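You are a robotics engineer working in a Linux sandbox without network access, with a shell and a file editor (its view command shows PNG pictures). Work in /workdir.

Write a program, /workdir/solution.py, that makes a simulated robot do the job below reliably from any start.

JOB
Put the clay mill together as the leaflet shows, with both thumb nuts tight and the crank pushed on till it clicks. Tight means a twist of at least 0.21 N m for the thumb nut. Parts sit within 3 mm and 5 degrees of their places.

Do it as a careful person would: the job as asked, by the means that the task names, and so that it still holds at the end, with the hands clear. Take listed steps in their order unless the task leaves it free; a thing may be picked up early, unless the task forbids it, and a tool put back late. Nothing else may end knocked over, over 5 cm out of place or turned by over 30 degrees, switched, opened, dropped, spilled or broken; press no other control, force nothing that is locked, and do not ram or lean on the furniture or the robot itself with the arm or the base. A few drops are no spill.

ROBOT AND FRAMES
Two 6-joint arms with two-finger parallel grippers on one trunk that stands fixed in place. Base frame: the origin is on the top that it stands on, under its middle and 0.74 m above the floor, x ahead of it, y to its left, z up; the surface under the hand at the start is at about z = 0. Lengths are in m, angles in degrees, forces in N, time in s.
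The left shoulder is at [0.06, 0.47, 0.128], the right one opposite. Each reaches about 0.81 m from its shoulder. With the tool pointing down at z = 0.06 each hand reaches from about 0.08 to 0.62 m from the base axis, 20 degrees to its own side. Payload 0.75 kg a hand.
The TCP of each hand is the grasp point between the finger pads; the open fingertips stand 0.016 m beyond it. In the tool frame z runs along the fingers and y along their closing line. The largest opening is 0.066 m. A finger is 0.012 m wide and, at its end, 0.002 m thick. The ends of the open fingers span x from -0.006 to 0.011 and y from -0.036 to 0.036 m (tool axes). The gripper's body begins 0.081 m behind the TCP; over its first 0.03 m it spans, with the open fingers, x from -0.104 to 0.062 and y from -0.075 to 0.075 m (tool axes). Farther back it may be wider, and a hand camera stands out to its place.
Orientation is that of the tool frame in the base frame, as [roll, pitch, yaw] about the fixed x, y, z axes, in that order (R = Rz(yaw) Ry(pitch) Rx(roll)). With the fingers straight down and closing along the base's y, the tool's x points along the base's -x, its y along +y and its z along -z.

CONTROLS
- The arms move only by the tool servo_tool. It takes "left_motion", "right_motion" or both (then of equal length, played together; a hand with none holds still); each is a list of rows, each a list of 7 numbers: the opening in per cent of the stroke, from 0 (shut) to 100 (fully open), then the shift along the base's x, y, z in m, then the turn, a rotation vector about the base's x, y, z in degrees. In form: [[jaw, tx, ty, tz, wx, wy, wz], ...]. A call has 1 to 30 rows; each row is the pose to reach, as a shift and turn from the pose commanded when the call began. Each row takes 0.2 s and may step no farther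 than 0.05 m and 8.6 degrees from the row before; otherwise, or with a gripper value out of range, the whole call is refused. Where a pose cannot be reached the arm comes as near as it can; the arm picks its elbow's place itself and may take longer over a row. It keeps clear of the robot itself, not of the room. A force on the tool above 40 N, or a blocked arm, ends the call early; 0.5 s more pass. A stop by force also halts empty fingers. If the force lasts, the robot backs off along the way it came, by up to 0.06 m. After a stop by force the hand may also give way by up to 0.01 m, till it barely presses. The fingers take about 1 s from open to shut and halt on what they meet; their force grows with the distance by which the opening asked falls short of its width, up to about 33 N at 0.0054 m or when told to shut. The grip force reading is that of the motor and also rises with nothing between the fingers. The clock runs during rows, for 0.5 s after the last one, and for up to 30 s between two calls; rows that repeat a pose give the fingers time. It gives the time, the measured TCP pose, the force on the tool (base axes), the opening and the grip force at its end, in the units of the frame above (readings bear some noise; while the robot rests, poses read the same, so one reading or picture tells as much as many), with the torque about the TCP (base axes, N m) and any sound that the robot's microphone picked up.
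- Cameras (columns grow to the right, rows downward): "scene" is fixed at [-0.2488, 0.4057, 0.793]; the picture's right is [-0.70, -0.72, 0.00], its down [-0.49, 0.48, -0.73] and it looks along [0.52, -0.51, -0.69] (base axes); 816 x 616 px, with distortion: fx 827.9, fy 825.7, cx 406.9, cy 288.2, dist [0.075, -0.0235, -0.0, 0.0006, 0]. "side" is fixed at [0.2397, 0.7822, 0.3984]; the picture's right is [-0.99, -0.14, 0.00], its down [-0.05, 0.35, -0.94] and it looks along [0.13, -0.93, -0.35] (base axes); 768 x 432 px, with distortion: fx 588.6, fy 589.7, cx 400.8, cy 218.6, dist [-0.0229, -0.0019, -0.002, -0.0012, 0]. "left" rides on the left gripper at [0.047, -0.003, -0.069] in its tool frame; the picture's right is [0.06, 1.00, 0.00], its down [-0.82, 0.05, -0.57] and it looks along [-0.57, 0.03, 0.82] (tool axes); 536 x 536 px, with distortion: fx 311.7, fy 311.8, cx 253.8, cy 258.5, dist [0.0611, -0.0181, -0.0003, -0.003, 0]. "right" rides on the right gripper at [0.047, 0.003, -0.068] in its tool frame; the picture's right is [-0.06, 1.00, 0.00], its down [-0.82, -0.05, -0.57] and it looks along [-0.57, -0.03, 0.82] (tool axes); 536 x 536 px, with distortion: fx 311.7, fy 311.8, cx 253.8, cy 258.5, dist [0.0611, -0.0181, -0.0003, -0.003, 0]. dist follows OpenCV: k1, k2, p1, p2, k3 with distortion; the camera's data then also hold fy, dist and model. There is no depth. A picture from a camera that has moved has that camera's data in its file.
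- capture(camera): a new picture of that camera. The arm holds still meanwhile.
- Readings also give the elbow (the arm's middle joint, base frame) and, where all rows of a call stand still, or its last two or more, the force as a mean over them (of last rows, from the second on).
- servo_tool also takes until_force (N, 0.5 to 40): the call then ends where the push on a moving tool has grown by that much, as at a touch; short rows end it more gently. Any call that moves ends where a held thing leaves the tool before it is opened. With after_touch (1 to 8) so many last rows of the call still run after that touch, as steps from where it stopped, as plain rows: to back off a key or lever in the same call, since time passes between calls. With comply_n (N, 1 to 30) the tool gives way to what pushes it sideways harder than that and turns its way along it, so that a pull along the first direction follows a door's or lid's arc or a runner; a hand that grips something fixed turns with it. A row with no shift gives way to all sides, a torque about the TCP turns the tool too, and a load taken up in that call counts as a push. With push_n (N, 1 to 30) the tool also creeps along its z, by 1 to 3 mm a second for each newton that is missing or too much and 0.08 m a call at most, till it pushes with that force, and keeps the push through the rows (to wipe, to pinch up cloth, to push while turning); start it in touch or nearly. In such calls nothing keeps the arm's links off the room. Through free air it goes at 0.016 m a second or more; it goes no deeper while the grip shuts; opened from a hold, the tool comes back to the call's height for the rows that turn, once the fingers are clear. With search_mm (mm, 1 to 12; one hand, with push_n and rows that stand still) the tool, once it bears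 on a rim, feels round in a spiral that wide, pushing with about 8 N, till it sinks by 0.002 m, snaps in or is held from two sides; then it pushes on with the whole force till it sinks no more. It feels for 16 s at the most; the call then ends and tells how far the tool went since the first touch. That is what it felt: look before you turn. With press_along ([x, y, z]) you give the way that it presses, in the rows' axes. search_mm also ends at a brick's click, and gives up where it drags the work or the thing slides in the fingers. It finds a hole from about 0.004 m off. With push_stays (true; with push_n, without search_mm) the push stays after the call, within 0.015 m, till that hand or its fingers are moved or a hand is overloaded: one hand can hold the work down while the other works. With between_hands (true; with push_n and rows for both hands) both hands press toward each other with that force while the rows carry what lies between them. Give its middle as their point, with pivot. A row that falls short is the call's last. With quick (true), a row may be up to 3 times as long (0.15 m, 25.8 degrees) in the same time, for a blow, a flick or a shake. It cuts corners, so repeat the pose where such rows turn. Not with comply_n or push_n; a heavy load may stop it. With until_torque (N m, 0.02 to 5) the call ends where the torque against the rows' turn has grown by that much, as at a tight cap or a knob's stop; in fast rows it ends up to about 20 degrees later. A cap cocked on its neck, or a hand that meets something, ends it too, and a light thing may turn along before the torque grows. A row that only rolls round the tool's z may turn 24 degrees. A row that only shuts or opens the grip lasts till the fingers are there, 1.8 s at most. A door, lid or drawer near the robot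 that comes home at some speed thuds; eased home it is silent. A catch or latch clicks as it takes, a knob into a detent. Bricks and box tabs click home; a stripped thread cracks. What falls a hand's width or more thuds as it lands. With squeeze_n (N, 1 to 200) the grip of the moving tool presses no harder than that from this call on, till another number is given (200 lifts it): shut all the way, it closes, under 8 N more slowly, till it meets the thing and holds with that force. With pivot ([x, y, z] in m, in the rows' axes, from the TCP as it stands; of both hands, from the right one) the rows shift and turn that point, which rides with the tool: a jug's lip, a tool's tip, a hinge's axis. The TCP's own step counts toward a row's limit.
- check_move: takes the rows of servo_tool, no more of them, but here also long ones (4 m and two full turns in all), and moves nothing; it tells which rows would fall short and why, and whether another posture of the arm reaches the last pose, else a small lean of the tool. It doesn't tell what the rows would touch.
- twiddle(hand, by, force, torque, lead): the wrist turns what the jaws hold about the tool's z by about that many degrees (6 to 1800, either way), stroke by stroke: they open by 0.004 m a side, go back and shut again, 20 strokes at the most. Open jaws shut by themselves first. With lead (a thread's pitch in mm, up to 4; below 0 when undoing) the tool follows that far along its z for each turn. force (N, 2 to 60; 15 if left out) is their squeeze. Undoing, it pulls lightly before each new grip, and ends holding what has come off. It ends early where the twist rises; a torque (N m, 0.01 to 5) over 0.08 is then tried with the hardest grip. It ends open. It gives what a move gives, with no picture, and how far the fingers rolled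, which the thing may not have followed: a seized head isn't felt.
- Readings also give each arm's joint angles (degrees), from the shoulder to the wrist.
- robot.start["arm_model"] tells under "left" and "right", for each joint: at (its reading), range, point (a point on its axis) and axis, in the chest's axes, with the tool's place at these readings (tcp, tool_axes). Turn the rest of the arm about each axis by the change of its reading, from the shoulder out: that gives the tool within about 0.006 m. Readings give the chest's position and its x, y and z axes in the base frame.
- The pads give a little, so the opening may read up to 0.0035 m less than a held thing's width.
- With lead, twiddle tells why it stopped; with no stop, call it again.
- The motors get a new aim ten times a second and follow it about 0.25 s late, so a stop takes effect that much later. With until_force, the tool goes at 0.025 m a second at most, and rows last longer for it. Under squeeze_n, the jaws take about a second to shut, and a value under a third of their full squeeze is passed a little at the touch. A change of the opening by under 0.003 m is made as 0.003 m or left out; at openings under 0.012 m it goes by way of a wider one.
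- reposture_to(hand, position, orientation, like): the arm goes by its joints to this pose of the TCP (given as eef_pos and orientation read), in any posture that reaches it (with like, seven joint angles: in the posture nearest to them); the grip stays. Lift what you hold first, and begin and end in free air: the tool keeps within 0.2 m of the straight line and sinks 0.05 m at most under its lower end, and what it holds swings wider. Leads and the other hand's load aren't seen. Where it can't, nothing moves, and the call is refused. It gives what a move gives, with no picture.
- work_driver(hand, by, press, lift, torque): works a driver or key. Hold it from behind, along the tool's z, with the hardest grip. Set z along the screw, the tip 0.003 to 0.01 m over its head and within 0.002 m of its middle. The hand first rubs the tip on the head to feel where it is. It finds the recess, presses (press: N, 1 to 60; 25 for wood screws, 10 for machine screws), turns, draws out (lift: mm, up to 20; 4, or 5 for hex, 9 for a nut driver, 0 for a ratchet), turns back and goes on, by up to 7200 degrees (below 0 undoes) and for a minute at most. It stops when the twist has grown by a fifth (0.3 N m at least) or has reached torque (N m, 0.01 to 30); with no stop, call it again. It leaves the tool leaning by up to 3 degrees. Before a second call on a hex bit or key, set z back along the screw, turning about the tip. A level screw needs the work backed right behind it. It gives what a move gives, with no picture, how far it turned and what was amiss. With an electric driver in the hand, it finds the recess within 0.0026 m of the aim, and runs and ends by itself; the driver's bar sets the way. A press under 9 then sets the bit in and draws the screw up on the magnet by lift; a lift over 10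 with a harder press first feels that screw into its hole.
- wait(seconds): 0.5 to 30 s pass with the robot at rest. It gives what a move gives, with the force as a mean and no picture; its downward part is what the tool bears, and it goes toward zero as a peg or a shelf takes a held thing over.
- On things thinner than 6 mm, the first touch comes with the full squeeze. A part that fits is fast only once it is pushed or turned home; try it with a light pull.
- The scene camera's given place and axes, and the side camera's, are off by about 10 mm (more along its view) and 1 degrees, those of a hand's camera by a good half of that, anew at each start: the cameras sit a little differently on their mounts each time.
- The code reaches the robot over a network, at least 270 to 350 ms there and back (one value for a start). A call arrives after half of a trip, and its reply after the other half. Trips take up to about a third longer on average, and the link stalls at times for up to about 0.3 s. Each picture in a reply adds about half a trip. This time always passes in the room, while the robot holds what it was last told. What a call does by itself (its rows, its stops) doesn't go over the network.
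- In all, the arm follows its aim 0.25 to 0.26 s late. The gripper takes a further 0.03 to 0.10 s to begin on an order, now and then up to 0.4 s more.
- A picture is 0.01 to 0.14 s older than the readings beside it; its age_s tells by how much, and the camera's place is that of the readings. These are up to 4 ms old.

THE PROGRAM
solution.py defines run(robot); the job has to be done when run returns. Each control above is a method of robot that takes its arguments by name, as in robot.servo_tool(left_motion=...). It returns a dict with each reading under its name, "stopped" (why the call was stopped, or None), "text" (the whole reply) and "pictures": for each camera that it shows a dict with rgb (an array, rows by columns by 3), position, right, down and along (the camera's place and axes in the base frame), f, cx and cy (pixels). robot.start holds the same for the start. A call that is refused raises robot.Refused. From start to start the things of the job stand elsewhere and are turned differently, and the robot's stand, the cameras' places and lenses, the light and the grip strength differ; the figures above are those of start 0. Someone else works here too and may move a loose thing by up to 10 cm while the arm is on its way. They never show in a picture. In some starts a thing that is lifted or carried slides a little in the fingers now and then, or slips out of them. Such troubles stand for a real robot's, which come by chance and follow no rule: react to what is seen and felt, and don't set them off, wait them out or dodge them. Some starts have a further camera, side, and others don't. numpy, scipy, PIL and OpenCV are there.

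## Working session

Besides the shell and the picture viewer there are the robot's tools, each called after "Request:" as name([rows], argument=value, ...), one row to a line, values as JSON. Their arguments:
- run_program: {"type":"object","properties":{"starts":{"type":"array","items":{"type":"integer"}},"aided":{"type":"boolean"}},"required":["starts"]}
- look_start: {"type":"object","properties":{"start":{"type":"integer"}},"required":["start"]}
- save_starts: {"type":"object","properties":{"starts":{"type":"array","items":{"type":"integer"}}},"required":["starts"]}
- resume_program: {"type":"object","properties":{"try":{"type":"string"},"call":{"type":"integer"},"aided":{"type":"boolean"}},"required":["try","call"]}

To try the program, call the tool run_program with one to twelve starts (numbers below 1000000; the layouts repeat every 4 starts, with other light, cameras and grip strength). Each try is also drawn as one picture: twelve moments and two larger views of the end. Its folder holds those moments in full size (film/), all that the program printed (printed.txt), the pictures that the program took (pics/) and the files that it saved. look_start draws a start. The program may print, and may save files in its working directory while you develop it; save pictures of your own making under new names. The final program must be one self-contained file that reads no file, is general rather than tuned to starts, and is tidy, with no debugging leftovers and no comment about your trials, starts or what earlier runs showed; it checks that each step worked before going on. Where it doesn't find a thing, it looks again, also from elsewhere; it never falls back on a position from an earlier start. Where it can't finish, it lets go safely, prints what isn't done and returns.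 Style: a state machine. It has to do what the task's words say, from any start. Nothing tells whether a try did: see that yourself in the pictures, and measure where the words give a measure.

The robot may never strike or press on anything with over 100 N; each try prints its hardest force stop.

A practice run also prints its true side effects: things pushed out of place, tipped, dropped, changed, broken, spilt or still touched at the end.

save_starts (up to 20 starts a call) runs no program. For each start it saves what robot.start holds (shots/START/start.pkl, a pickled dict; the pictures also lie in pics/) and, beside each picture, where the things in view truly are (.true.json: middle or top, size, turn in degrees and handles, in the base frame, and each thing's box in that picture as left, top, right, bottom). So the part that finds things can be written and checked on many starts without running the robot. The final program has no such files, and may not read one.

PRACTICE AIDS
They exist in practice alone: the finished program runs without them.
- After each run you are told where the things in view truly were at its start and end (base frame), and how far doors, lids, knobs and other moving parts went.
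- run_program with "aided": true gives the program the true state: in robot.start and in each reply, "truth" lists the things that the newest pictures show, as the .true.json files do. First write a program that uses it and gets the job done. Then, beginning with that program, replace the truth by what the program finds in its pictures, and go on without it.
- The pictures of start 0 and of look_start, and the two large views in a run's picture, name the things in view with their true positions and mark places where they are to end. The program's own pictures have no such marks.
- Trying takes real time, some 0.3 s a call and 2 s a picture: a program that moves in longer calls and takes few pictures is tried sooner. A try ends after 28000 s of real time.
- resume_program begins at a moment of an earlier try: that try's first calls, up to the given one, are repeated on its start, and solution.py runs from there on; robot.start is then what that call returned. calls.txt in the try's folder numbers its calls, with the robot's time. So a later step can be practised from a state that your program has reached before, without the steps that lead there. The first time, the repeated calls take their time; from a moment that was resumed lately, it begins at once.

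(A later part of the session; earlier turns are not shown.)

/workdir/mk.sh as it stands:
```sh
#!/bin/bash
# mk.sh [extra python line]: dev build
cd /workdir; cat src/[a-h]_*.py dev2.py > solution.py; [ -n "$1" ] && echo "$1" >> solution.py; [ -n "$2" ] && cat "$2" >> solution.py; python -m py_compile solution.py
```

```bash
cd /workdir && cat src/h_job.py
```

```text
# ---------------------------------------------------------------------------
# The job, as a state machine
# ---------------------------------------------------------------------------

State = Enum("State", "CALIBRATE SURVEY CHOOSE APPROACH GRASP SET_DOWN CARRY INSERT TIGHTEN CLICK "
                      "RELEASE VERIFY RECOVER FINISH")

AT_THE_SEAT = (State.INSERT, State.TIGHTEN, State.CLICK, State.RELEASE)

# Views for the left hand, mirrored for the right: x, y, z, turn toward the middle, tilt.
FRAME_VIEWS = [(180, 100, 270, 0, 0), (300, 170, 240, 90, -10), (220, 80, 240, 45, 0), (360, 80, 220, 135, 0)]
TABLE_VIEWS = [(420, 150, 230, 45, 0), (180, 170, 270, 0, 15), (400, 300, 250, 0, 10), (420, 350, 270, 160, 15),
               (260, 450, 230, 0, 15)]
LENS_VIEW, PARKED = (280, 300, 280, 0, 0), (280, 400, 280, 0, 0)
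STIFFNESS = 1.25
ENTRY_OFFSETS = [(0, 0), (0, 0), (0.9, 0), (-0.9, 0), (0, 0.9), (0, -0.9)]
THREAD_LEAD, WRIST_STROKE, TIGHT_TWIST = 1.25, 160.0, 0.3
SETBACKS_ALLOWED = 10


def view_of(hand, view):
    x, y, z, yaw, tilt = view
    return shift(x, hand.sign * y, z) @ spin(z=-hand.sign * yaw) @ spin(y=tilt) @ DOWN


def find_frame(picture):
    tint, best = paint_cover(picture, ["teal"]), Fit(HERE)
    for seed in seeds_of(picture, tint, 30, 5000, 400):
        if in_work_area(seed):
            for _, place in match_lying(picture, FRAME, HERE, ["teal"], tint, seed, 360, 50):
                fit = refine(picture, FRAME, place, [15, 15, 15, 4, 4, 10], reaches=(14, 10, 7, 5, 3, 3))
                best = max(best, fit, key=lambda other: other.support)
    return best.place if best.support > 0.6 and best.shown > 0.45 else None


class Job:
    def __init__(self, robot):
        self.hands = [Hand(robot, side) for side in ("right", "left")]
        self.hand = self.hands[0]
        self.bench = self.move = self.held = self.sighted = self.idle = self.failed_in = None
        self.todo = list(LEAFLET)
        self.setbacks = Counter()

    def run(self, state=State.CALIBRATE):
        while state:
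            try:
                state = getattr(self, state.name.lower())()
            except Setback as setback:
                state = self.set_back(state, setback)

    def set_back(self, state, setback):
        name = self.todo[0].name if self.todo else "the end"
        print(f"Setback at {name}, in {state.name}: {setback}")
        self.setbacks[name] += 1
        self.failed_in = state if state is not State.RECOVER else self.failed_in
        if state is State.FINISH:
            return None
        if self.setbacks[name] > SETBACKS_ALLOWED:
            return State.FINISH
        return State.RECOVER if self.bench else State.CALIBRATE

    # ----- Moving about -----

    def use(self, hand):
        """Only one hand is over the work at a time."""
        if hand is not self.hand:
            self.go(view_of(self.hand, PARKED))
            self.hand = hand
            hand.rest()

    def way_to(self, hand, goal):
        points = hand_points(hand.opening)
        if self.held is not None:
            points = np.vstack([points, apply(self.held, self.move.part.kind.skin)])
        obstacles = self.bench.obstacles() if self.bench else []
        return route(hand, goal, points, obstacles, 20) or route(hand, goal, points, obstacles, 10)

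    def can_get_to(self, hand, tool, back):
        """Whether the hand can get to the pose, by way of one that lies this far back from it."""
        waypoints = self.way_to(hand, back @ tool)
        return bool(waypoints) and hand.can_follow(waypoints + [tool])

    def go(self, goal):
        waypoints = self.way_to(self.hand, goal)
        if waypoints is None:
            raise Setback("there is no clear way")
        for waypoint in waypoints:
            self.hand.move(waypoint)

    # ----- Finding things -----

    def calibrate(self):
        """Finds the frame, and from it what the arms' readings and the cameras are off by."""
        for hand in self.hands:
            hand.rest()
            hand.move(view_of(hand, PARKED))
        sightings, self.shots = [], []
        for hand in self.hands:
            self.use(hand)
            self.go(view_of(hand, LENS_VIEW))
            shots = []
            for opening in (26, WIDEST):
                hand.grip(opening)
                hand.rest()
                shots.append((hand.shot(), hand.opening))
            self.shots.append((hand, shots[1][0], hand.read, hand.opening))
            hand.wood = table_colour([shot for shot, _ in shots])
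            hand.mount, _ = fit_mount(hand, hand.wood, shots)
            for view in FRAME_VIEWS + TABLE_VIEWS:
                self.go(view_of(hand, view))
                self.shots.append((hand, hand.shot(), hand.read, hand.opening))
                picture = hand.picture(*self.shots[-1][1:])
                frame = find_frame(picture)
                if frame is not None:
                    sightings.append((hand.side, hand.read, inverse(picture.camera) @ frame))
                    guess = shift(*frame[:2, 3]) @ spin(z=yaw_of(frame))
            if sum(side == hand.side for side, _, _ in sightings) < 2:
                raise Setback(f"the {hand.side} camera doesn't find the frame")
        errors, mounts, frame, _ = calibrate({hand.side: hand for hand in self.hands}, sightings, guess)
        for hand, error, mount in zip(self.hands, errors, mounts):
            hand.errors, hand.mount = error, mount
        self.bench = Bench(self.hands, frame)
        self.take_stock(hand.picture(*shot) for hand, *shot in self.shots)
        return State.CHOOSE

    def take_stock(self, pictures, tipped=False):
        """Looks through the pictures for the parts whose place isn't known."""
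        missing, sightings = self.bench.missing(), []
        for picture in pictures:
            self.bench.note_bare(picture)
            for kind in missing:
                for lying in kind.lyings if tipped else kind.lyings[:1]:
                    sightings += spot_parts(picture, kind, lying, self.bench.things())
        self.bench.loose += pick_out(sightings, self.bench.things(), missing)

    def tour(self, hand, views):
        self.use(hand)
        hand.grip(WIDEST)
        for tool in views:
            if hand.reaches(tool, 3) and self.way_to(hand, tool):
                self.go(tool)
                yield hand.look()

    def survey(self):
        """Looks for a missing part: first round where it was last, then all over the table."""
        kind, hand = self.todo[0].kind, self.hand
        if self.move:
            x, y, _ = hand.tool[:3, 3]
            self.take_stock(self.tour(hand, [shift(x, y, 215) @ spin(z=yaw) @ DOWN for yaw in (0, -hand.sign * 120)]), True)
        for hand in sorted(self.hands, key=lambda other: other is not self.hand):
            if self.bench.missing()[kind]:
                self.take_stock(self.tour(hand, [view_of(hand, view) for view in FRAME_VIEWS + TABLE_VIEWS]), True)
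        if not any(part.kind is kind for part in self.bench.loose):
            raise Setback("it isn't to be seen")
        return State.CHOOSE

    # ----- Taking a part -----

    def choose(self):
        if not self.todo:
            return State.FINISH
        seat = self.todo[0]
        if not any(part.kind is seat.kind for part in self.bench.loose):
            return State.SURVEY
        for move in self.bench.moves(seat):
            self.use(move.hand)
            if self.can_get_to(move.hand, move.tool, shift(*(-HOVER * move.tool[:3, 2]))):
                self.move = move
                return State.APPROACH
        self.bench.loose = [part for part in self.bench.loose if part.kind is not seat.kind]
        raise Setback("no hand can take it")

    def approach(self):
        """Looks at the chosen part from just above it; at a roller from the side, where both its ends show."""
        hand, move, part = self.hand, self.move, self.move.part
        hand.grip(move.hold.width + 2 * FINGER_GAP)
        views = [move.tool @ shift(z=-HOVER)]
        if part.kind.rolls:
            views = [views[0] @ shift(x=FINGERTIP[0]) @ spin(z=yaw) @ shift(-18, 0, -15) for yaw in (90, -90)]
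            views.sort(key=lambda view: abs(hand.joints(view)[5]) + 999 * (not hand.reaches(view)))
        self.go(views[0])
        picture, others = hand.look(), self.bench.things(part)
        seen = match_part(picture, part.kind, part.lying, part.middle, others, 60, part.place)
        if seen is None or seen.score < 0.3:
            self.bench.loose.remove(part)
            return State.SURVEY
        if part.kind.rolls:
            seen = told_apart(picture, seen, others)
        same = min((seen.place @ symmetry for symmetry in part.kind.symmetries),
                   key=lambda place: length(difference(place, part.place)[3:]))
        change, part.place = difference(same, part.place), same
        return State.CHOOSE if length(change[:3]) > 12 or length(change[3:]) > 10 else State.GRASP

    def still_there(self):
        """A last look before the fingers go down beside the part."""
        part = self.move.part
        picture = self.hand.look().in_axes(part.place)
        spread = [2, 0.05, 0.2, 0.2, 0.2, 1] if part.kind.rolls else [2, 2, 0.7, 0.4, 0.4, 3]
        fit = refine(picture, part.kind.shape, HERE, spread, (), (8, 5, 3, 3))
        if fit.support > 0.35:
            part.place = part.place @ fit.place
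        return fit.support > 0.35

    def grasp(self):
        hand, move = self.hand, self.move
        if move.part.kind.rolls:
            self.go(move.tool @ shift(z=-HOVER))
        hand.move(move.tool @ shift(z=-30))
        if not self.still_there():
            raise Setback("it doesn't lie where it was seen")
        hand.glide([move.tool @ shift(z=-4)], 6)
        if not hand.settle(move.tool, 0.9, 1.0, tries=6) and length(difference(move.tool, hand.tool)[:3]) > 2.5:
            raise Setback("the fingers don't get down beside it")
        hand.grip(0)
        if not -3.5 < hand.opening - move.hold.width < 2:
            raise Setback(f"the fingers shut to {hand.opening:.1f} mm")
        self.held = inverse(hand.tool) @ move.part.place @ move.symmetry
        self.bench.take_up(move.part)
        hand.move(shift(z=HOVER) @ hand.tool, 8)
        self.check_hold(hand.look())
        return State.CARRY if move.seat else State.SET_DOWN

    def still_holding(self):
        return self.hand.jaw == 0 and self.hand.opening > max(0.7, self.move.hold.width - 3.5)

    def check_hold(self, picture):
        """Finds how the part sits in the fingers now."""
        hand, kind = self.hand, self.move.part.kind
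        if not self.still_holding():
            raise Setback("it has slipped out of the fingers")
        picture = picture.in_axes(hand.tool)
        spread = [0.05 if kind.rolls else 2, 0.6, 2, 1.0, 1.0 if kind is NUT else 3, 1.0]
        fit = refine(picture, kind.shape, self.held, spread, (), (10, 6, 4, 3, 3))
        self.held = fit.place
        return fit

    def set_down(self):
        """Puts the part on the table for another hand or another hold."""
        hand, move = self.hand, self.move
        spot = next((spot for spot in move.spots[:12] if self.can_get_to(hand, spot @ inverse(self.held), shift(z=HOVER))), None)
        if spot is None:
            raise Setback("there is no place to put it")
        self.go(shift(z=HOVER) @ spot @ inverse(self.held))
        self.check_hold(hand.look())
        above = shift(z=8) @ spot @ inverse(self.held)
        hand.move(above, 10)
        hand.settle(above, 1.0, 2.0)
        idle = hand.force
        self.feed(spot, np.array([0, 0, 1.0]), idle, -1.0, 4.0, 1)
        self.unload(np.array([0, 0, 1.0]), idle)
        place = hand.tool @ self.held
        place = shift(*place[:2, 3]) @ spin(z=yaw_of(place @ inverse(move.lying))) @ move.lying
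        self.let_go(hand.tool @ shift(z=-HOVER))
        self.bench.loose.append(Part(move.part.kind, place, move.lying, 1.0, hand.tool[:3, 3]))
        return State.CHOOSE

    def let_go(self, away):
        self.hand.grip(self.move.hold.width + 12)
        self.held = None
        self.hand.move(away, 8)

    # ----- Fitting a part -----

    def sight(self):
        """One picture tells both where the part sits in the hand and where the frame stands from there."""
        picture = self.hand.look()
        self.check_hold(picture)
        blockers = self.bench.assembly(self.sighted)[1:] + [(self.move.part.kind.shape, self.hand.tool @ self.held)]
        fit = refine(picture, FRAME, self.sighted, [2, 2, 2, 0.5, 0.5, 0.5], blockers, (8, 5, 3, 3), self.bench.frame)
        if fit.support < 0.4:
            raise Setback("the frame can't be made out")
        self.sighted = fit.place
        return fit

    def tool_for(self, place):
        """Where the hand has to be for the held part to have this place in the frame."""
        return self.sighted @ place @ inverse(self.held)

    def carry(self):
        hand, seat = self.hand, self.move.seat
        self.sighted = self.bench.frame
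        if seat.kind is NUT:
            self.held = self.held @ spin(z=-WRIST_STROKE - hand.joints(self.tool_for(seat.place))[5])
        gate = shift(*seat.gate) @ seat.place
        self.go(self.tool_for(gate))
        self.sight()
        if seat.kind.rolls:
            hand.settle(self.tool_for(gate), 1.5, 8)
        aside = seat.gate - seat.out * (seat.gate @ seat.out)
        hand.move(self.tool_for(shift(*aside) @ seat.at(seat.entry + 10)), 8)
        return State.INSERT

    def distance(self, home, out):
        return float(((self.hand.tool @ self.held)[:3, 3] - home[:3, 3]) @ out)

    def feed(self, home, out, idle, goal, force, patience):
        """Moves the part toward home, circling, with this force at most: till the goal, or till it goes no farther."""
        hand, stalled = self.hand, 0
        distance = self.distance(home, out)
        while distance > goal and stalled < patience:
            press = (hand.force - idle) @ out
            step = np.clip((force - press) / STIFFNESS, -4, min(8, distance - goal + 2.5))
            radii = np.r_[[2.0 + 1.2 * stalled] * 8, 1.5, 1.0, 0.5, 0.0]
            shares = np.minimum(np.arange(1, 13) / 6, 1)
            circle = wobble(hand.tool, radii, out)
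            if not hand.play([shift(*(-share * step * out)) @ tool for share, tool in zip(shares, circle)]):
                raise Setback(f"the arm stopped: {hand.reply['stopped'] or 'out of reach'}")
            last, distance = distance, self.distance(home, out)
            pressing = (hand.force - idle) @ out > 0.6 * force
            stalled = stalled + 1 if last - distance < 0.6 and (pressing or distance < 1) else 0
        return distance

    def unload(self, out, idle):
        """Takes the push off the part, so that the hand stays where it is when it opens."""
        press = np.clip((self.hand.force - idle) @ out, 0, 40)
        self.hand.glide([shift(*(press / STIFFNESS * out)) @ self.hand.tool], 4)

    def line_up(self, offset):
        """Holds the part just outside its entry, in line with its seat."""
        hand, seat = self.hand, self.move.seat
        place = shift(*(offset[0] * np.array([1, 0, 0]) + offset[1] * np.cross(seat.out, (1, 0, 0)))) @ seat.at(seat.entry + 4)
        self.sight()
        hand.settle(self.tool_for(place), 0.5, 2.0, seat.out, tries=3)

    def nearest_allowed(self):
        """How near home the part can be brought before the gripper's body meets the studs."""
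        seat, assembly = self.move.seat, self.bench.assembly(self.sighted)
        return next((distance for distance in range(30)
                     if clearance(apply(self.tool_for(seat.at(distance)), PALM_SKIN - (0, 0, 9)), assembly, 5) > 2.5), 30)

    def insert(self):
        hand, seat = self.hand, self.move.seat
        for offset in ENTRY_OFFSETS:
            self.line_up(offset)
            hold = self.held
            home, out, self.idle = self.sighted @ seat.place, self.sighted[:3, :3] @ seat.out, hand.force
            if seat.kind is NUT:
                self.feed(home, out, self.idle, seat.entry - 3, 5.0, 2)
                if self.start_thread():
                    return State.TIGHTEN
            elif self.feed(home, out, self.idle, seat.entry - 5, 5.0, 4) < seat.entry - 3:
                if seat.kind is CRANK:
                    return State.CLICK
                nearest = self.nearest_allowed()
                hand.glide([shift(*(-max(self.distance(home, out) - nearest - 7, 0) * out)) @ hand.tool], 5, until_force=8)
                if self.feed(home, out, self.idle, nearest + 0.3, 8.0, 4) < nearest + 2:
                    return State.RELEASE
            self.unload(out, self.idle)
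            hand.move(shift(*((seat.entry + 8 - self.distance(home, out)) * out)) @ hand.tool, 6)
            if seat.kind.rolls:
                self.note_caught_end(hold)
        raise Setback("it doesn't go into its seat")

    def note_caught_end(self, hold):
        """A roller whose end came down on a bearing has tipped in the fingers: that end lies farther out than thought."""
        self.check_hold(self.hand.look())
        tipped = (inverse(hold) @ self.held)[2, 1]
        if abs(tipped) > 0.02:
            self.held = self.held @ shift(y=1.8 * np.sign(tipped))

    def roll(self, angle, stride, sink, **options):
        """Turns the hand about the nut's axis (clockwise from above is positive); it may follow the thread."""
        start, nut = self.hand.tool, (self.hand.tool @ self.held)[:3, 3]
        count = int(np.ceil(abs(angle) / stride))
        tools = [shift(*nut) @ shift(z=-sink * turned / 360) @ spin(z=-turned) @ shift(*-nut) @ start
                 for turned in np.linspace(0, angle, count + 1)[1:]]
        return self.hand.play(tools, **options)

    def twist(self):
        return self.hand.reply[self.hand.side + "_wrist_torque"][2]

    def start_thread(self):
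        """One stroke under a light push, then a light pull: the nut stays put if its thread has caught."""
        hand, up = self.hand, np.array([0, 0, 1.0])
        self.roll(WRIST_STROKE - hand.joints(hand.tool)[5], 8, THREAD_LEAD)
        hand.rest()
        self.unload(up, self.idle)
        before = hand.tool
        hand.play(wobble(shift(z=6) @ before, [2] * 6 + [1, 0.5, 0, 0]))
        if hand.tool[2, 3] - before[2, 3] < 2.5:
            hand.glide([shift(z=-6) @ hand.tool], 3)
            return True
        hand.move(shift(z=5) @ hand.tool)
        self.roll(-WRIST_STROKE - hand.joints(hand.tool)[5], 8, 0)
        return False

    def tighten(self):
        hand, seat = self.hand, self.move.seat
        hold = self.move.hold
        for stroke in range(12):
            hand.grip(hold.width + 10)
            self.roll(-WRIST_STROKE - hand.joints(hand.tool)[5], 8, 0)
            nut = self.sighted @ shift(z=max(0.5, seat.entry - 3.5 - 1.1 * stroke)) @ seat.place
            nut = nut @ spin(z=yaw_of(inverse(nut) @ hand.tool @ inverse(hold.tool)))
            hand.settle(nut @ hold.tool, 0.5, 1.0)
            hand.grip(0)
            hand.rest()
            self.held = inverse(hand.tool) @ nut
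            self.check_hold(hand.look())
            if not self.roll(2 * WRIST_STROKE, 6, THREAD_LEAD, until_torque=0.12):
                hand.rest()
                while abs(self.twist()) < TIGHT_TWIST and hand.joints(hand.tool)[5] < WRIST_STROKE:
                    self.roll(3, 1.5, 0)
                    hand.rest()
                if abs(self.twist()) >= TIGHT_TWIST:
                    return State.RELEASE
        raise Setback("it doesn't get tight")

    def click(self):
        hand, seat = self.hand, self.move.seat
        home, out = self.sighted @ seat.place, self.sighted[:3, :3] @ seat.out
        for force in (10, 18, 26, 33):
            self.feed(home, out, self.idle, -2, force, 2)
            if "click" in hand.reply["text"]:
                break
        return State.RELEASE

    def release(self):
        hand, seat = self.hand, self.move.seat
        self.unload(self.sighted[:3, :3] @ seat.out, self.idle)
        rise = max(45, seat.gate[2] - 15)
        self.let_go(shift(z=rise) @ hand.tool if seat.kind.holds[0].tool[2, 2] < -0.99 else hand.tool @ shift(z=-rise))
        return State.VERIFY

    def verify(self):
        seat = self.move.seat
        miss, fit = self.check_seat(self.hand.look(), seat)
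        if fit.support < 0.3:
            raise Setback("it isn't in its seat")
        self.bench.fitted.append(self.todo.pop(0))
        return State.CHOOSE

    def check_seat(self, picture, seat):
        """How far the part is off its seat in the frame's axes, and the fit that tells so."""
        others = [thing for thing, other in zip(self.bench.assembly(self.sighted)[1:], self.bench.fitted) if other is not seat]
        own = (seat.kind.shape, self.sighted @ seat.place)
        frame = refine(picture, FRAME, self.sighted, [2, 2, 2, 0.5, 0.5, 0.5], others + [own], (6, 4, 3)).place
        picture = picture.in_axes(frame)
        blockers = [(FRAME, HERE)] + [(other.kind.shape, other.place) for other in self.bench.fitted if other is not seat]
        fit = refine(picture, seat.kind.shape, seat.place, [*(0.7 + 4 * np.abs(seat.out)), 1, 1, 1], blockers, (8, 5, 3, 3))
        return difference(fit.place, seat.place), fit

    # ----- When things go wrong, and the end -----

    def withdraw(self):
        """Takes the hand, and what it holds, back out the way it came."""
        hand = self.hand
        if self.failed_in in AT_THE_SEAT:
            seat = self.move.seat
            home = self.sighted @ seat.place @ self.move.hold.tool
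            out = self.sighted[:3, :3] @ seat.out
            way = max(seat.entry + 10 - (hand.tool[:3, 3] - home[:3, 3]) @ out, 0)
            hand.glide([shift(*(way * out)) @ hand.tool], 8)
            hand.glide([shift(*(self.sighted[:3, :3] @ (seat.gate - (seat.entry + 10) * seat.out))) @ hand.tool], 8)
        elif hand.tool[2, 3] < 90:
            hand.glide([shift(z=90 - hand.tool[2, 3]) @ hand.tool], 10)

    def recover(self):
        hand, move = self.hand, self.move
        hand.rest()
        if move is None or self.failed_in in (State.SURVEY, State.CHOOSE):
            return State.CHOOSE
        self.bench.failures[move.hand, move.hold, id(move.symmetry)] += 1
        mounted = self.failed_in in (State.TIGHTEN, State.CLICK, State.RELEASE)
        if self.held is not None and not mounted and self.still_holding():
            self.withdraw()
            move.seat, move.lying = None, move.part.kind.upright
            move.spots = self.bench.set_downs(move, move.lying, self.bench.fitters(self.todo[0]))
            return State.SET_DOWN
        self.held = None
        hand.grip(min(move.hold.width + 12, WIDEST))
        self.withdraw()
        return State.VERIFY if mounted or self.failed_in is State.INSERT else State.CHOOSE

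    def finish(self):
        hand = self.hand
        hand.rest()
        if self.held is not None:
            self.let_go(shift(z=45) @ hand.tool)
        self.go(view_of(hand, PARKED))
        if self.todo:
            print("Not done: " + ", ".join(seat.name for seat in self.todo))
        else:
            print("The clay mill is put together.")
        return None


def run(robot):
    Job(robot).run()
```

```bash
cd /workdir && ./mk.sh && cat src/b_models.py src/f_parts.py
```

```text
# ---------------------------------------------------------------------------
# The mill's parts and the hand. In the frame's axes x leads from the feed side
# through the rollers, y along them away from the crank, z up from the table.
# ---------------------------------------------------------------------------

TOWER_Y, POST_X, POST_TOP, SILL = 82.0, 22.0, 142.9, 50.0
STUD_TOP, PIN_TOP = 164.0, 153.6
PEG_X, PEG_Y, PEG_TOP, PEG_PIN_TOP = -47.0, 42.0, 84.3, 93.1
DRIVE_Z, TOP_Z, SHAFT_END = 72.0, 110.0, -119.0
FINGERTIP = np.array([3.5, 0.0, 16.0])
WIDEST = 65.9


def frame_shape():
    shape = Shape()
    shape.box((-64.7, -94.9, 0), (64.7, 94.9, 12.1), "teal", 2.5)
    for side in (1, -1):
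        y = side * TOWER_Y
        shape.block((-30.9, y - 7.8, 12), (30.9, y + 7.8, SILL), "teal", 1.0)
        for end, top in ((-1, STUD_TOP), (1, PIN_TOP)):
            x = end * POST_X
            shape.arc(shift(end * 52, y, 14.6), 4.5, "steel", 1)
            shape.box((x - 8.9, y - 7.8, SILL), (x + 8.9, y + 7.8, POST_TOP), "teal", 1.0, foot=False)
            shape.rod(shift(x, y), 3.9, POST_TOP, top, "steel", (False, True), 1.0)
            for face in (1, -1):
                corner = (x + end * 8.9, y + face * 7.8)
                shape.edge((*corner, 12), (*corner, SILL), (end, 0, 0), (0, face, 0), "teal", 1.0)
        for face in (1, -1):
            shape.edge((-13, y + face * 7.8, SILL), (13, y + face * 7.8, SILL), (0, 0, 1), (0, face, 0), "teal", 1.0)
        shape.rod(shift(PEG_X, side * PEG_Y), 8.8, 12, PEG_TOP, "teal", (False, True), 0.7)
        shape.rod(shift(PEG_X, side * PEG_Y), 3.0, PEG_TOP, PEG_PIN_TOP, "steel", (False, True), 0.6)
    return shape.finish()


def bearing_shape(paint, height, groove_below, groove_above):
    """An H seen from above: a web between the posts and four flanges beside them."""
    shape = Shape()
    long, wide, web, slot, groove = 17.9, 13.5, 12.6, 8.5, 5.3
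    faces = ((0, -1, groove * groove_below), (height, 1, groove * groove_above))
    shape.block((-web, -wide, faces[0][2]), (web, wide, height - faces[1][2]), paint)
    for end in (1, -1):
        shape.block((end * groove if groove_below or groove_above else 0, -wide, 0), (end * web, wide, height), paint)
        for z, up, radius in faces:
            shape.edge((end * web, -slot, z), (end * web, slot, z), (0, 0, up), (end, 0, 0), paint)
            if radius:
                shape.edge((end * radius, -wide, z), (end * radius, wide, z), (0, 0, up), (-end, 0, 0), paint)
            elif end > 0:
                shape.block((-web, -wide, z), (web, wide, z - up * 8), paint)
        for side in (1, -1):
            x, outer, inner = end * long, side * wide, side * slot
            shape.block((end * 11, inner, 0), (x, outer, height), paint)
            shape.edge((x, outer, 0), (x, outer, height), (end, 0, 0), (0, side, 0), paint)
            shape.edge((x, inner, 0), (x, inner, height), (end, 0, 0), (0, -side, 0), paint)
            for z, up, radius in faces:
                shape.edge((end * radius, outer, z), (x, outer, z), (0, 0, up), (0, side, 0), paint)
                shape.edge((x, inner, z), (x, outer, z), (0, 0, up), (end, 0, 0), paint)
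                shape.edge((end * web, inner, z), (x, inner, z), (0, 0, up), (0, -side, 0), paint)
    for side in (1, -1):
        for (z, up, radius), span in zip(faces, ((180, 360), (0, 180))):
            if radius:
                shape.arc(shift(0, side * wide, z) @ ALONG_Y, radius, paint, side, span, hollow=True)
    return shape.finish()


def bar_shape():
    shape = Shape()
    shape.box((-34, -11, 0), (34, 11, 12), "steel", 0.3)
    for end in (1, -1):
        for z, cap in ((0, -1), (12, 1)):
            shape.arc(shift(end * POST_X, 0, z), 4.2, "steel", cap, hollow=True)
    return shape.finish()


def nut_shape():
    shape = Shape()
    shape.rod(HERE, 14, 0, 14, "black", rounding=1.0)
    for z, cap in ((0, -1), (14, 1)):
        shape.arc(shift(z=z), 4.2, "black", cap, hollow=True)
    return shape.finish()


def roller_shape(paint, driven):
    shape = Shape()
    shape.rod(ALONG_Y, 18, -67, 67, paint, rounding=1.2)
    shape.rod(ALONG_Y, 4.9, 67, 96.8, "steel", (False, True), 0.6)
    shape.rod(ALONG_Y, 4.9, -104 if driven else -96.8, -67, "steel", (True, False), 0.6)
    if driven:
        shape.rod(ALONG_Y, 3.7, SHAFT_END, -104, "steel", (True, False), 0.8)
    return shape.finish()


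def guide_shape():
    shape = Shape()
    shape.block((-27, -60, 0), (27, 60, 3), "steel")
    for side in (1, -1):
        shape.box((-27, side * 60, 0), (27, side * 63, 18), "steel")
        shape.arc(shift(0, side * PEG_Y, 3), 3.5, "steel", 1, hollow=True)
        for z, up in ((0, -1), (3, 1)):
            shape.edge((side * 27, -60, z), (side * 27, 60, z), (0, 0, up), (side, 0, 0), "steel")
    return shape.finish()


def crank_shape():
    """The origin is the mouth of the hub's hole; the arm leads along x, the handle along -y."""
    shape = Shape()
    shape.rod(ALONG_Y, 10, -16, 0, "black", (False, True), 0.5)
    shape.arc(ALONG_Y, 4.0, "black", 1, hollow=True)
    shape.rod(shift(46) @ ALONG_Y, 9.7, -62.3, -24, "red", (True, False), 5.0)
    shape.block((0, -24, -9.8), (46, -16, 9.8), "red", 1.0)
    for x, span in ((0, (90, 270)), (46, (-90, 90))):
        shape.rod(shift(x) @ ALONG_Y, 9.8, -24, -16, "red", (False, False), 1.0)
        for y, face in ((-24, -1), (-16, 1)):
            shape.arc(shift(x, y) @ ALONG_Y, 9.8, "red", face, span, rounding=1.0)
    for y, face in ((-24, -1), (-16, 1)):
        for up in (1, -1):
            shape.edge((0, y, up * 9.8), (46, y, up * 9.8), (0, face, 0), (0, 0, up), "red", 1.0)
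    return shape.finish()


def finger_shape(side):
    """One finger of the shut hand, in tool axes."""
    shape = Shape()
    far_tip, near_tip = np.array([-1.7, 0, 16.0]), np.array([8.65, 0, 16.0])
    far_root, near_back = np.array([-23.6, side * 6.0, -44]), np.array([15.9, side * 15.7, -20])
    shape.edge(far_tip, near_tip, (0, -side, 0), (-0.5, 0, 1), "finger")
    shape.edge(far_tip + 0.05 * (far_root - far_tip), far_root, (0, -side, 0), (-1, side, 0), "finger")
    shape.edge(near_tip + 0.05 * (near_back - near_tip), near_back, (1, -side, 0), (-1, side, 0), "finger")
    blade = [(-15, 16, -20), (15.9, 3, -20), (18, 23, -36), (-26, 27, -50), (-26, 6.5, -50), (21, 6, -50), (21, 27, -50)]
    shape.hull([far_tip, near_tip, *(np.array(blade) * (1, side, 1))], "finger")
    shape.rod(shift(19.5, 0, -41.5) @ ALONG_Y, 10, *sorted((side * 5.5, side * 27)), "finger", (False, False))
    shape.block((-24, side * 6, -70), (22, side * 27, -50), "finger")
    shape.rows = [row for row in shape.rows if row[-1] != FLANK]
    return shape.finish()


def block_shape(low, high):
    shape = Shape()
    shape.block(low, high, "black")
    return shape.finish()


def skin(low, high, step):
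    """Points all over a box's faces."""
    axes = [np.linspace(a, b, 2 + int(abs(b - a) / step)) for a, b in zip(low, high)]
    points = np.stack(np.meshgrid(*axes), -1).reshape(-1, 3)
    return points[((points == low) | (points == high)).any(1)]


def finger_skin():
    sections = [(16, -1.7, 8.7, 0, 1.5), (-20, -15, 16, 3, 16), (-34, -20, 27, 5, 24), (-46, -27, 30, 6, 27), (-68, -22, 22, 6, 27)]
    table = np.array(sections[::-1], float)
    rings = []
    for z in np.linspace(16, -68, 22):
        x0, x1, y0, y1 = [np.interp(z, table[:, 0], table[:, k]) for k in range(1, 5)]
        rings += [(x, y, z) for x in np.linspace(x0, x1, 2 + int((x1 - x0) / 6)) for y in (y0, (y0 + y1) / 2, y1)]
    return np.array(rings)


FRAME = frame_shape()
FINGERS = {side: finger_shape(side) for side in (1, -1)}
FINGER_SKIN = finger_skin()
PALM_SKIN = np.vstack([skin((-21, -75, -92), (21, 75, -69), 7), skin((21, -8, -94), (62, 8, -73), 7),
                       skin((-104, -22, -150), (-50, 22, -104), 11), skin((-32, -30, -190), (32, 30, -92), 16)])


def hand_points(opening):
    """Points all over the hand, in tool axes."""
    finger = FINGER_SKIN + (0, opening / 2, 0)
    return np.vstack([finger, finger * (1, -1, 1), PALM_SKIN])


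def fingers_at(tool, opening):
    return [(FINGERS[side], tool @ shift(y=side * opening / 2)) for side in FINGERS]


# ---------------------------------------------------------------------------
# The parts: how they lie, how they are held, where they belong, how they are found
# ---------------------------------------------------------------------------

class Hold:
    """A way to grip a part: the tool's pose in the part's axes, and the width between the fingers."""

    def __init__(self, point, width, axes=HERE, lean=0.0, depth=0.0):
        self.tool = shift(*point) @ axes @ spin(y=lean) @ DOWN @ shift(*((0, 0, depth) - FINGERTIP))
        self.width = width


def holds_round(point, width, yaws, depth):
    """Holds from all sides of a level closing line through the point."""
    return [Hold(point, width, spin(z=yaw + flip), lean, depth)
            for yaw in yaws for flip in (0, 180) for lean in np.arange(0, 360, 15)]


class Kind:
    """A sort of part. It is fitted with one of its holds; the spare ones only move it about the table."""

    def __init__(self, name, shape, paints, period, holds, spare=(), tipped=(), raised=None):
        self.name, self.shape, self.paints, self.period = name, shape, paints, period
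        self.holds, self.spare = holds, list(spare)
        self.upright, *self.tipped = [shift(z=-apply(way, shape.corners)[:, 2].min()) @ way for way in (HERE, *tipped)]
        self.lyings = ([shift(z=raised)] if raised else []) + [self.upright] + self.tipped
        self.symmetries = [spin(z=yaw) for yaw in np.arange(0, 360, period)]
        self.rolls = holds is ROLLER_HOLDS
        self.skin = np.vstack([shape.corners, shape.core[::5]])


def bearing_kind(name, paint, height, groove_below, groove_above, depth):
    spare = holds_round((0, 0, height / 2), 27, [0], 3)
    spare += holds_round((0, 11, height / 2), 35.8, [90], 3) + holds_round((0, -11, height / 2), 35.8, [90], 3)
    return Kind(name, bearing_shape(paint, height, groove_below, groove_above), [paint], 180,
                [Hold((0, 0, height - depth), 27)], spare, tipped=[spin(x=90), spin(y=90), spin(y=180)])


ROLLER_HOLDS = [Hold((0, 0, 0), 36, spin(z=yaw), depth=9) for yaw in (90, -90)]
BRASS_BEARING = bearing_kind("brass bearing", "brass", 22, False, True, 10)
MIDDLE_BEARING = bearing_kind("middle bearing", "white", 38, True, True, 11)
TOP_BEARING = bearing_kind("top bearing", "orange", 32, True, False, 9.5)
DRIVE_ROLLER = Kind("drive roller", roller_shape("steel", True), ["steel"], 360, ROLLER_HOLDS, raised=26)
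TOP_ROLLER = Kind("top roller", roller_shape("white", False), ["white", "steel"], 180, ROLLER_HOLDS, raised=26)
BAR = Kind("bridge bar", bar_shape(), ["steel"], 180, [Hold((0, 0, 3), 22)], holds_round((0, 0, 6), 22, [0], 3), tipped=[spin(x=90)])
NUT = Kind("thumb nut", nut_shape(), ["black"], 15, [Hold((-1.5, 0, 3), 28)], holds_round((0, 0, 7), 28, [0], 4), tipped=[spin(y=90)])
GUIDE = Kind("feed guide", guide_shape(), ["steel"], 180, [Hold((-5, side * 61.5, 6.5), 3, lean=-20) for side in (1, -1)])
CRANK = Kind("crank", crank_shape(), ["red", "black"], 360, [Hold((0, -8, 0), 20, spin(z=90), -30, 6)])
LARGE = [DRIVE_ROLLER, TOP_ROLLER, GUIDE, CRANK]


class Seat:
    """A part's place in the frame. Coming from its gate, against the way out, it meets its guides at the entry."""

    def __init__(self, kind, place, entry, gate, out=(0, 0, 1)):
        self.kind, self.place, self.entry = kind, place, entry
        self.gate, self.out = np.array(gate, float), np.array(out, float)
        self.name = kind.name + {TOWER_Y: " (left)", -TOWER_Y: " (right)"}.get(place[1, 3], "")

    def at(self, distance):
        return shift(*(distance * self.out)) @ self.place


def both_towers(kind, x, z, top):
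    return [Seat(kind, shift(x, side * TOWER_Y, z), top - z, (0, 0, STUD_TOP + 18 - z)) for side in (-1, 1)]


BAR_TOP = POST_TOP + 12
LEAFLET = [
    *both_towers(BRASS_BEARING, 0, SILL, POST_TOP),
    Seat(DRIVE_ROLLER, shift(z=DRIVE_Z), 18, (0, 0, STUD_TOP + 18 - DRIVE_Z)),
    *both_towers(MIDDLE_BEARING, 0, DRIVE_Z, POST_TOP),
    Seat(TOP_ROLLER, shift(z=TOP_Z), 18, (0, 0, STUD_TOP + 18 - TOP_Z)),
    *both_towers(TOP_BEARING, 0, TOP_Z, POST_TOP),
    *both_towers(BAR, 0, POST_TOP, STUD_TOP),
    *both_towers(NUT, -POST_X, BAR_TOP, STUD_TOP),
    Seat(GUIDE, shift(PEG_X, 0, PEG_TOP), PEG_PIN_TOP - PEG_TOP, (-22, 0, 32)),
    Seat(CRANK, shift(0, SHAFT_END + 15, DRIVE_Z), 15, (0, -40, 0), out=(0, -1, 0)),
]


class Part:
    """A loose part as a picture showed it."""

    def __init__(self, kind, place, lying, score, eye):
        self.kind, self.place, self.lying, self.score, self.eye = kind, place, lying, score, eye

    @property
    def middle(self):
        return apply(self.place, self.kind.shape.middle)


def in_work_area(point):
    return 30 < point[0] < 580 and abs(point[1]) < 580


def shown_at(picture, image, points, blockers):
    """The map's values at those of the points that the picture shows."""
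    points = points[picture.inside(points)]
    points = points[~picture.hidden(points, blockers)]
    return sample(image, picture.project(points)[None])[0] if len(points) else np.zeros(0)


def long_end(picture, place, side, blockers):
    """Whether a roller's shaft runs on at this side: from -1 (bare table) to 1; 0 where it can't be seen."""
    strips = [shown_at(picture, picture.paint("steel"), apply(place, [(x, side * y, 0) for y in range(105, 117)]), blockers)
              for x in (-13, -2.5, 0, 2.5, 13)]
    if min(map(len, strips)) < 8:
        return 0.0
    steel = [strip.mean() for strip in strips]
    return float((2 * ramp(max(steel[1:4]), 0.15, 0.6) - 1) * ramp(max(steel[0], steel[4]), 0.6, 0.3))


def told_apart(picture, part, blockers):
    """The steel roller shines in bands, and has a long end: weighs a roller's score and turns it the right way."""
    body = apply(part.place, [(x, y, 0) for x in range(-13, 14, 2) for y in range(-50, 51, 10)])
    light = shown_at(picture, picture.logs[..., 2].copy(), body, blockers)
    sheen = ramp(np.ptp(np.percentile(light, [10, 90])), 0.16, 0.28) if len(light) > 40 else 0.5
    if part.kind is TOP_ROLLER:
        part.score *= 1 - 0.8 * sheen
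        return part
    evidence = long_end(picture, part.place, -1, blockers) - long_end(picture, part.place, 1, blockers)
    part.score *= (0.2 + 0.8 * sheen) * (0.8 + 0.35 * abs(evidence))
    if evidence < 0:
        part.place = part.place @ spin(z=180)
    return part


def match_part(picture, kind, lying, seed, blockers, reach, last=None):
    """The part of this kind that shows best within some pixels of the seed (or of where it last was), or None."""
    tint = paint_cover(picture, kind.paints)
    period = kind.period if lying[2, 2] > 0.9 else 360
    matches = match_lying(picture, kind.shape, lying, kind.paints, tint, seed, period, reach)
    if last is not None:
        matches.append(best_shift(picture, kind.shape, last, kind.paints, tint, 10))
    best = None
    for cover, place in matches:
        if cover > 0.25:
            far = length(place[:3, 3] - picture.camera[:3, 3]) > 220
            fit = refine(picture, kind.shape, place, [6, 6, 0.3 if kind.rolls else 0.7, 0.4, 0.4, 10], blockers, (6, 4, 3, 3) if far else (10, 6, 4, 3))
            score = fit.support * np.sqrt(cover) * ramp(fit.shown, 0.1, 0.7 if last is None else 0.4)
            if best is None or score > best.score:
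                level = shift(*fit.place[:3, 3]) @ spin(z=yaw_of(fit.place @ inverse(lying))) @ pose(rotation=lying[:3, :3])
                best = Part(kind, level, lying, score, picture.camera[:3, 3])
    return best


def spot_parts(picture, kind, lying, blockers):
    """All that looks like a part of this kind, lying this way."""
    reach = kind.shape.reach
    height = apply(lying, kind.shape.middle)[2]
    for seed in seeds_of(picture, paint_cover(picture, kind.paints[:1]), height, 0.25 * reach ** 2, max(45, 2 * reach)):
        if in_work_area(seed):
            pixels = int(8 + 0.6 * reach * picture.focal[0] / length(seed - picture.camera[:3, 3]))
            part = match_part(picture, kind, lying, seed, blockers, pixels)
            if part and part.score > 0.25 and in_work_area(part.middle):
                yield told_apart(picture, part, blockers) if kind.rolls else part


def pick_out(sightings, known, missing):
    """The likeliest of the sightings, as many of each kind as are missing, none hidden by or inside another thing."""
    def weight(part):
        agreeing = [other.score for other in sightings if other.kind is part.kind and length(other.eye - part.eye) > 20
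                    and length(other.middle - part.middle) < 8]
        return part.score + 0.5 * max(agreeing, default=0) + (part.kind in LARGE) * (part.score > 0.35)

    chosen, things = [], list(known)
    for part in sorted(sightings, key=weight, reverse=True):
        if part.score > 0.3 and sum(other.kind is part.kind for other in chosen) < missing[part.kind]:
            if not any(shape.hides(apply(inverse(place), part.eye), apply(inverse(place), [part.middle]), 4.0)[0]
                       for shape, place in things):
                chosen.append(part)
                things.append((part.kind.shape, part.place))
    return chosen
```

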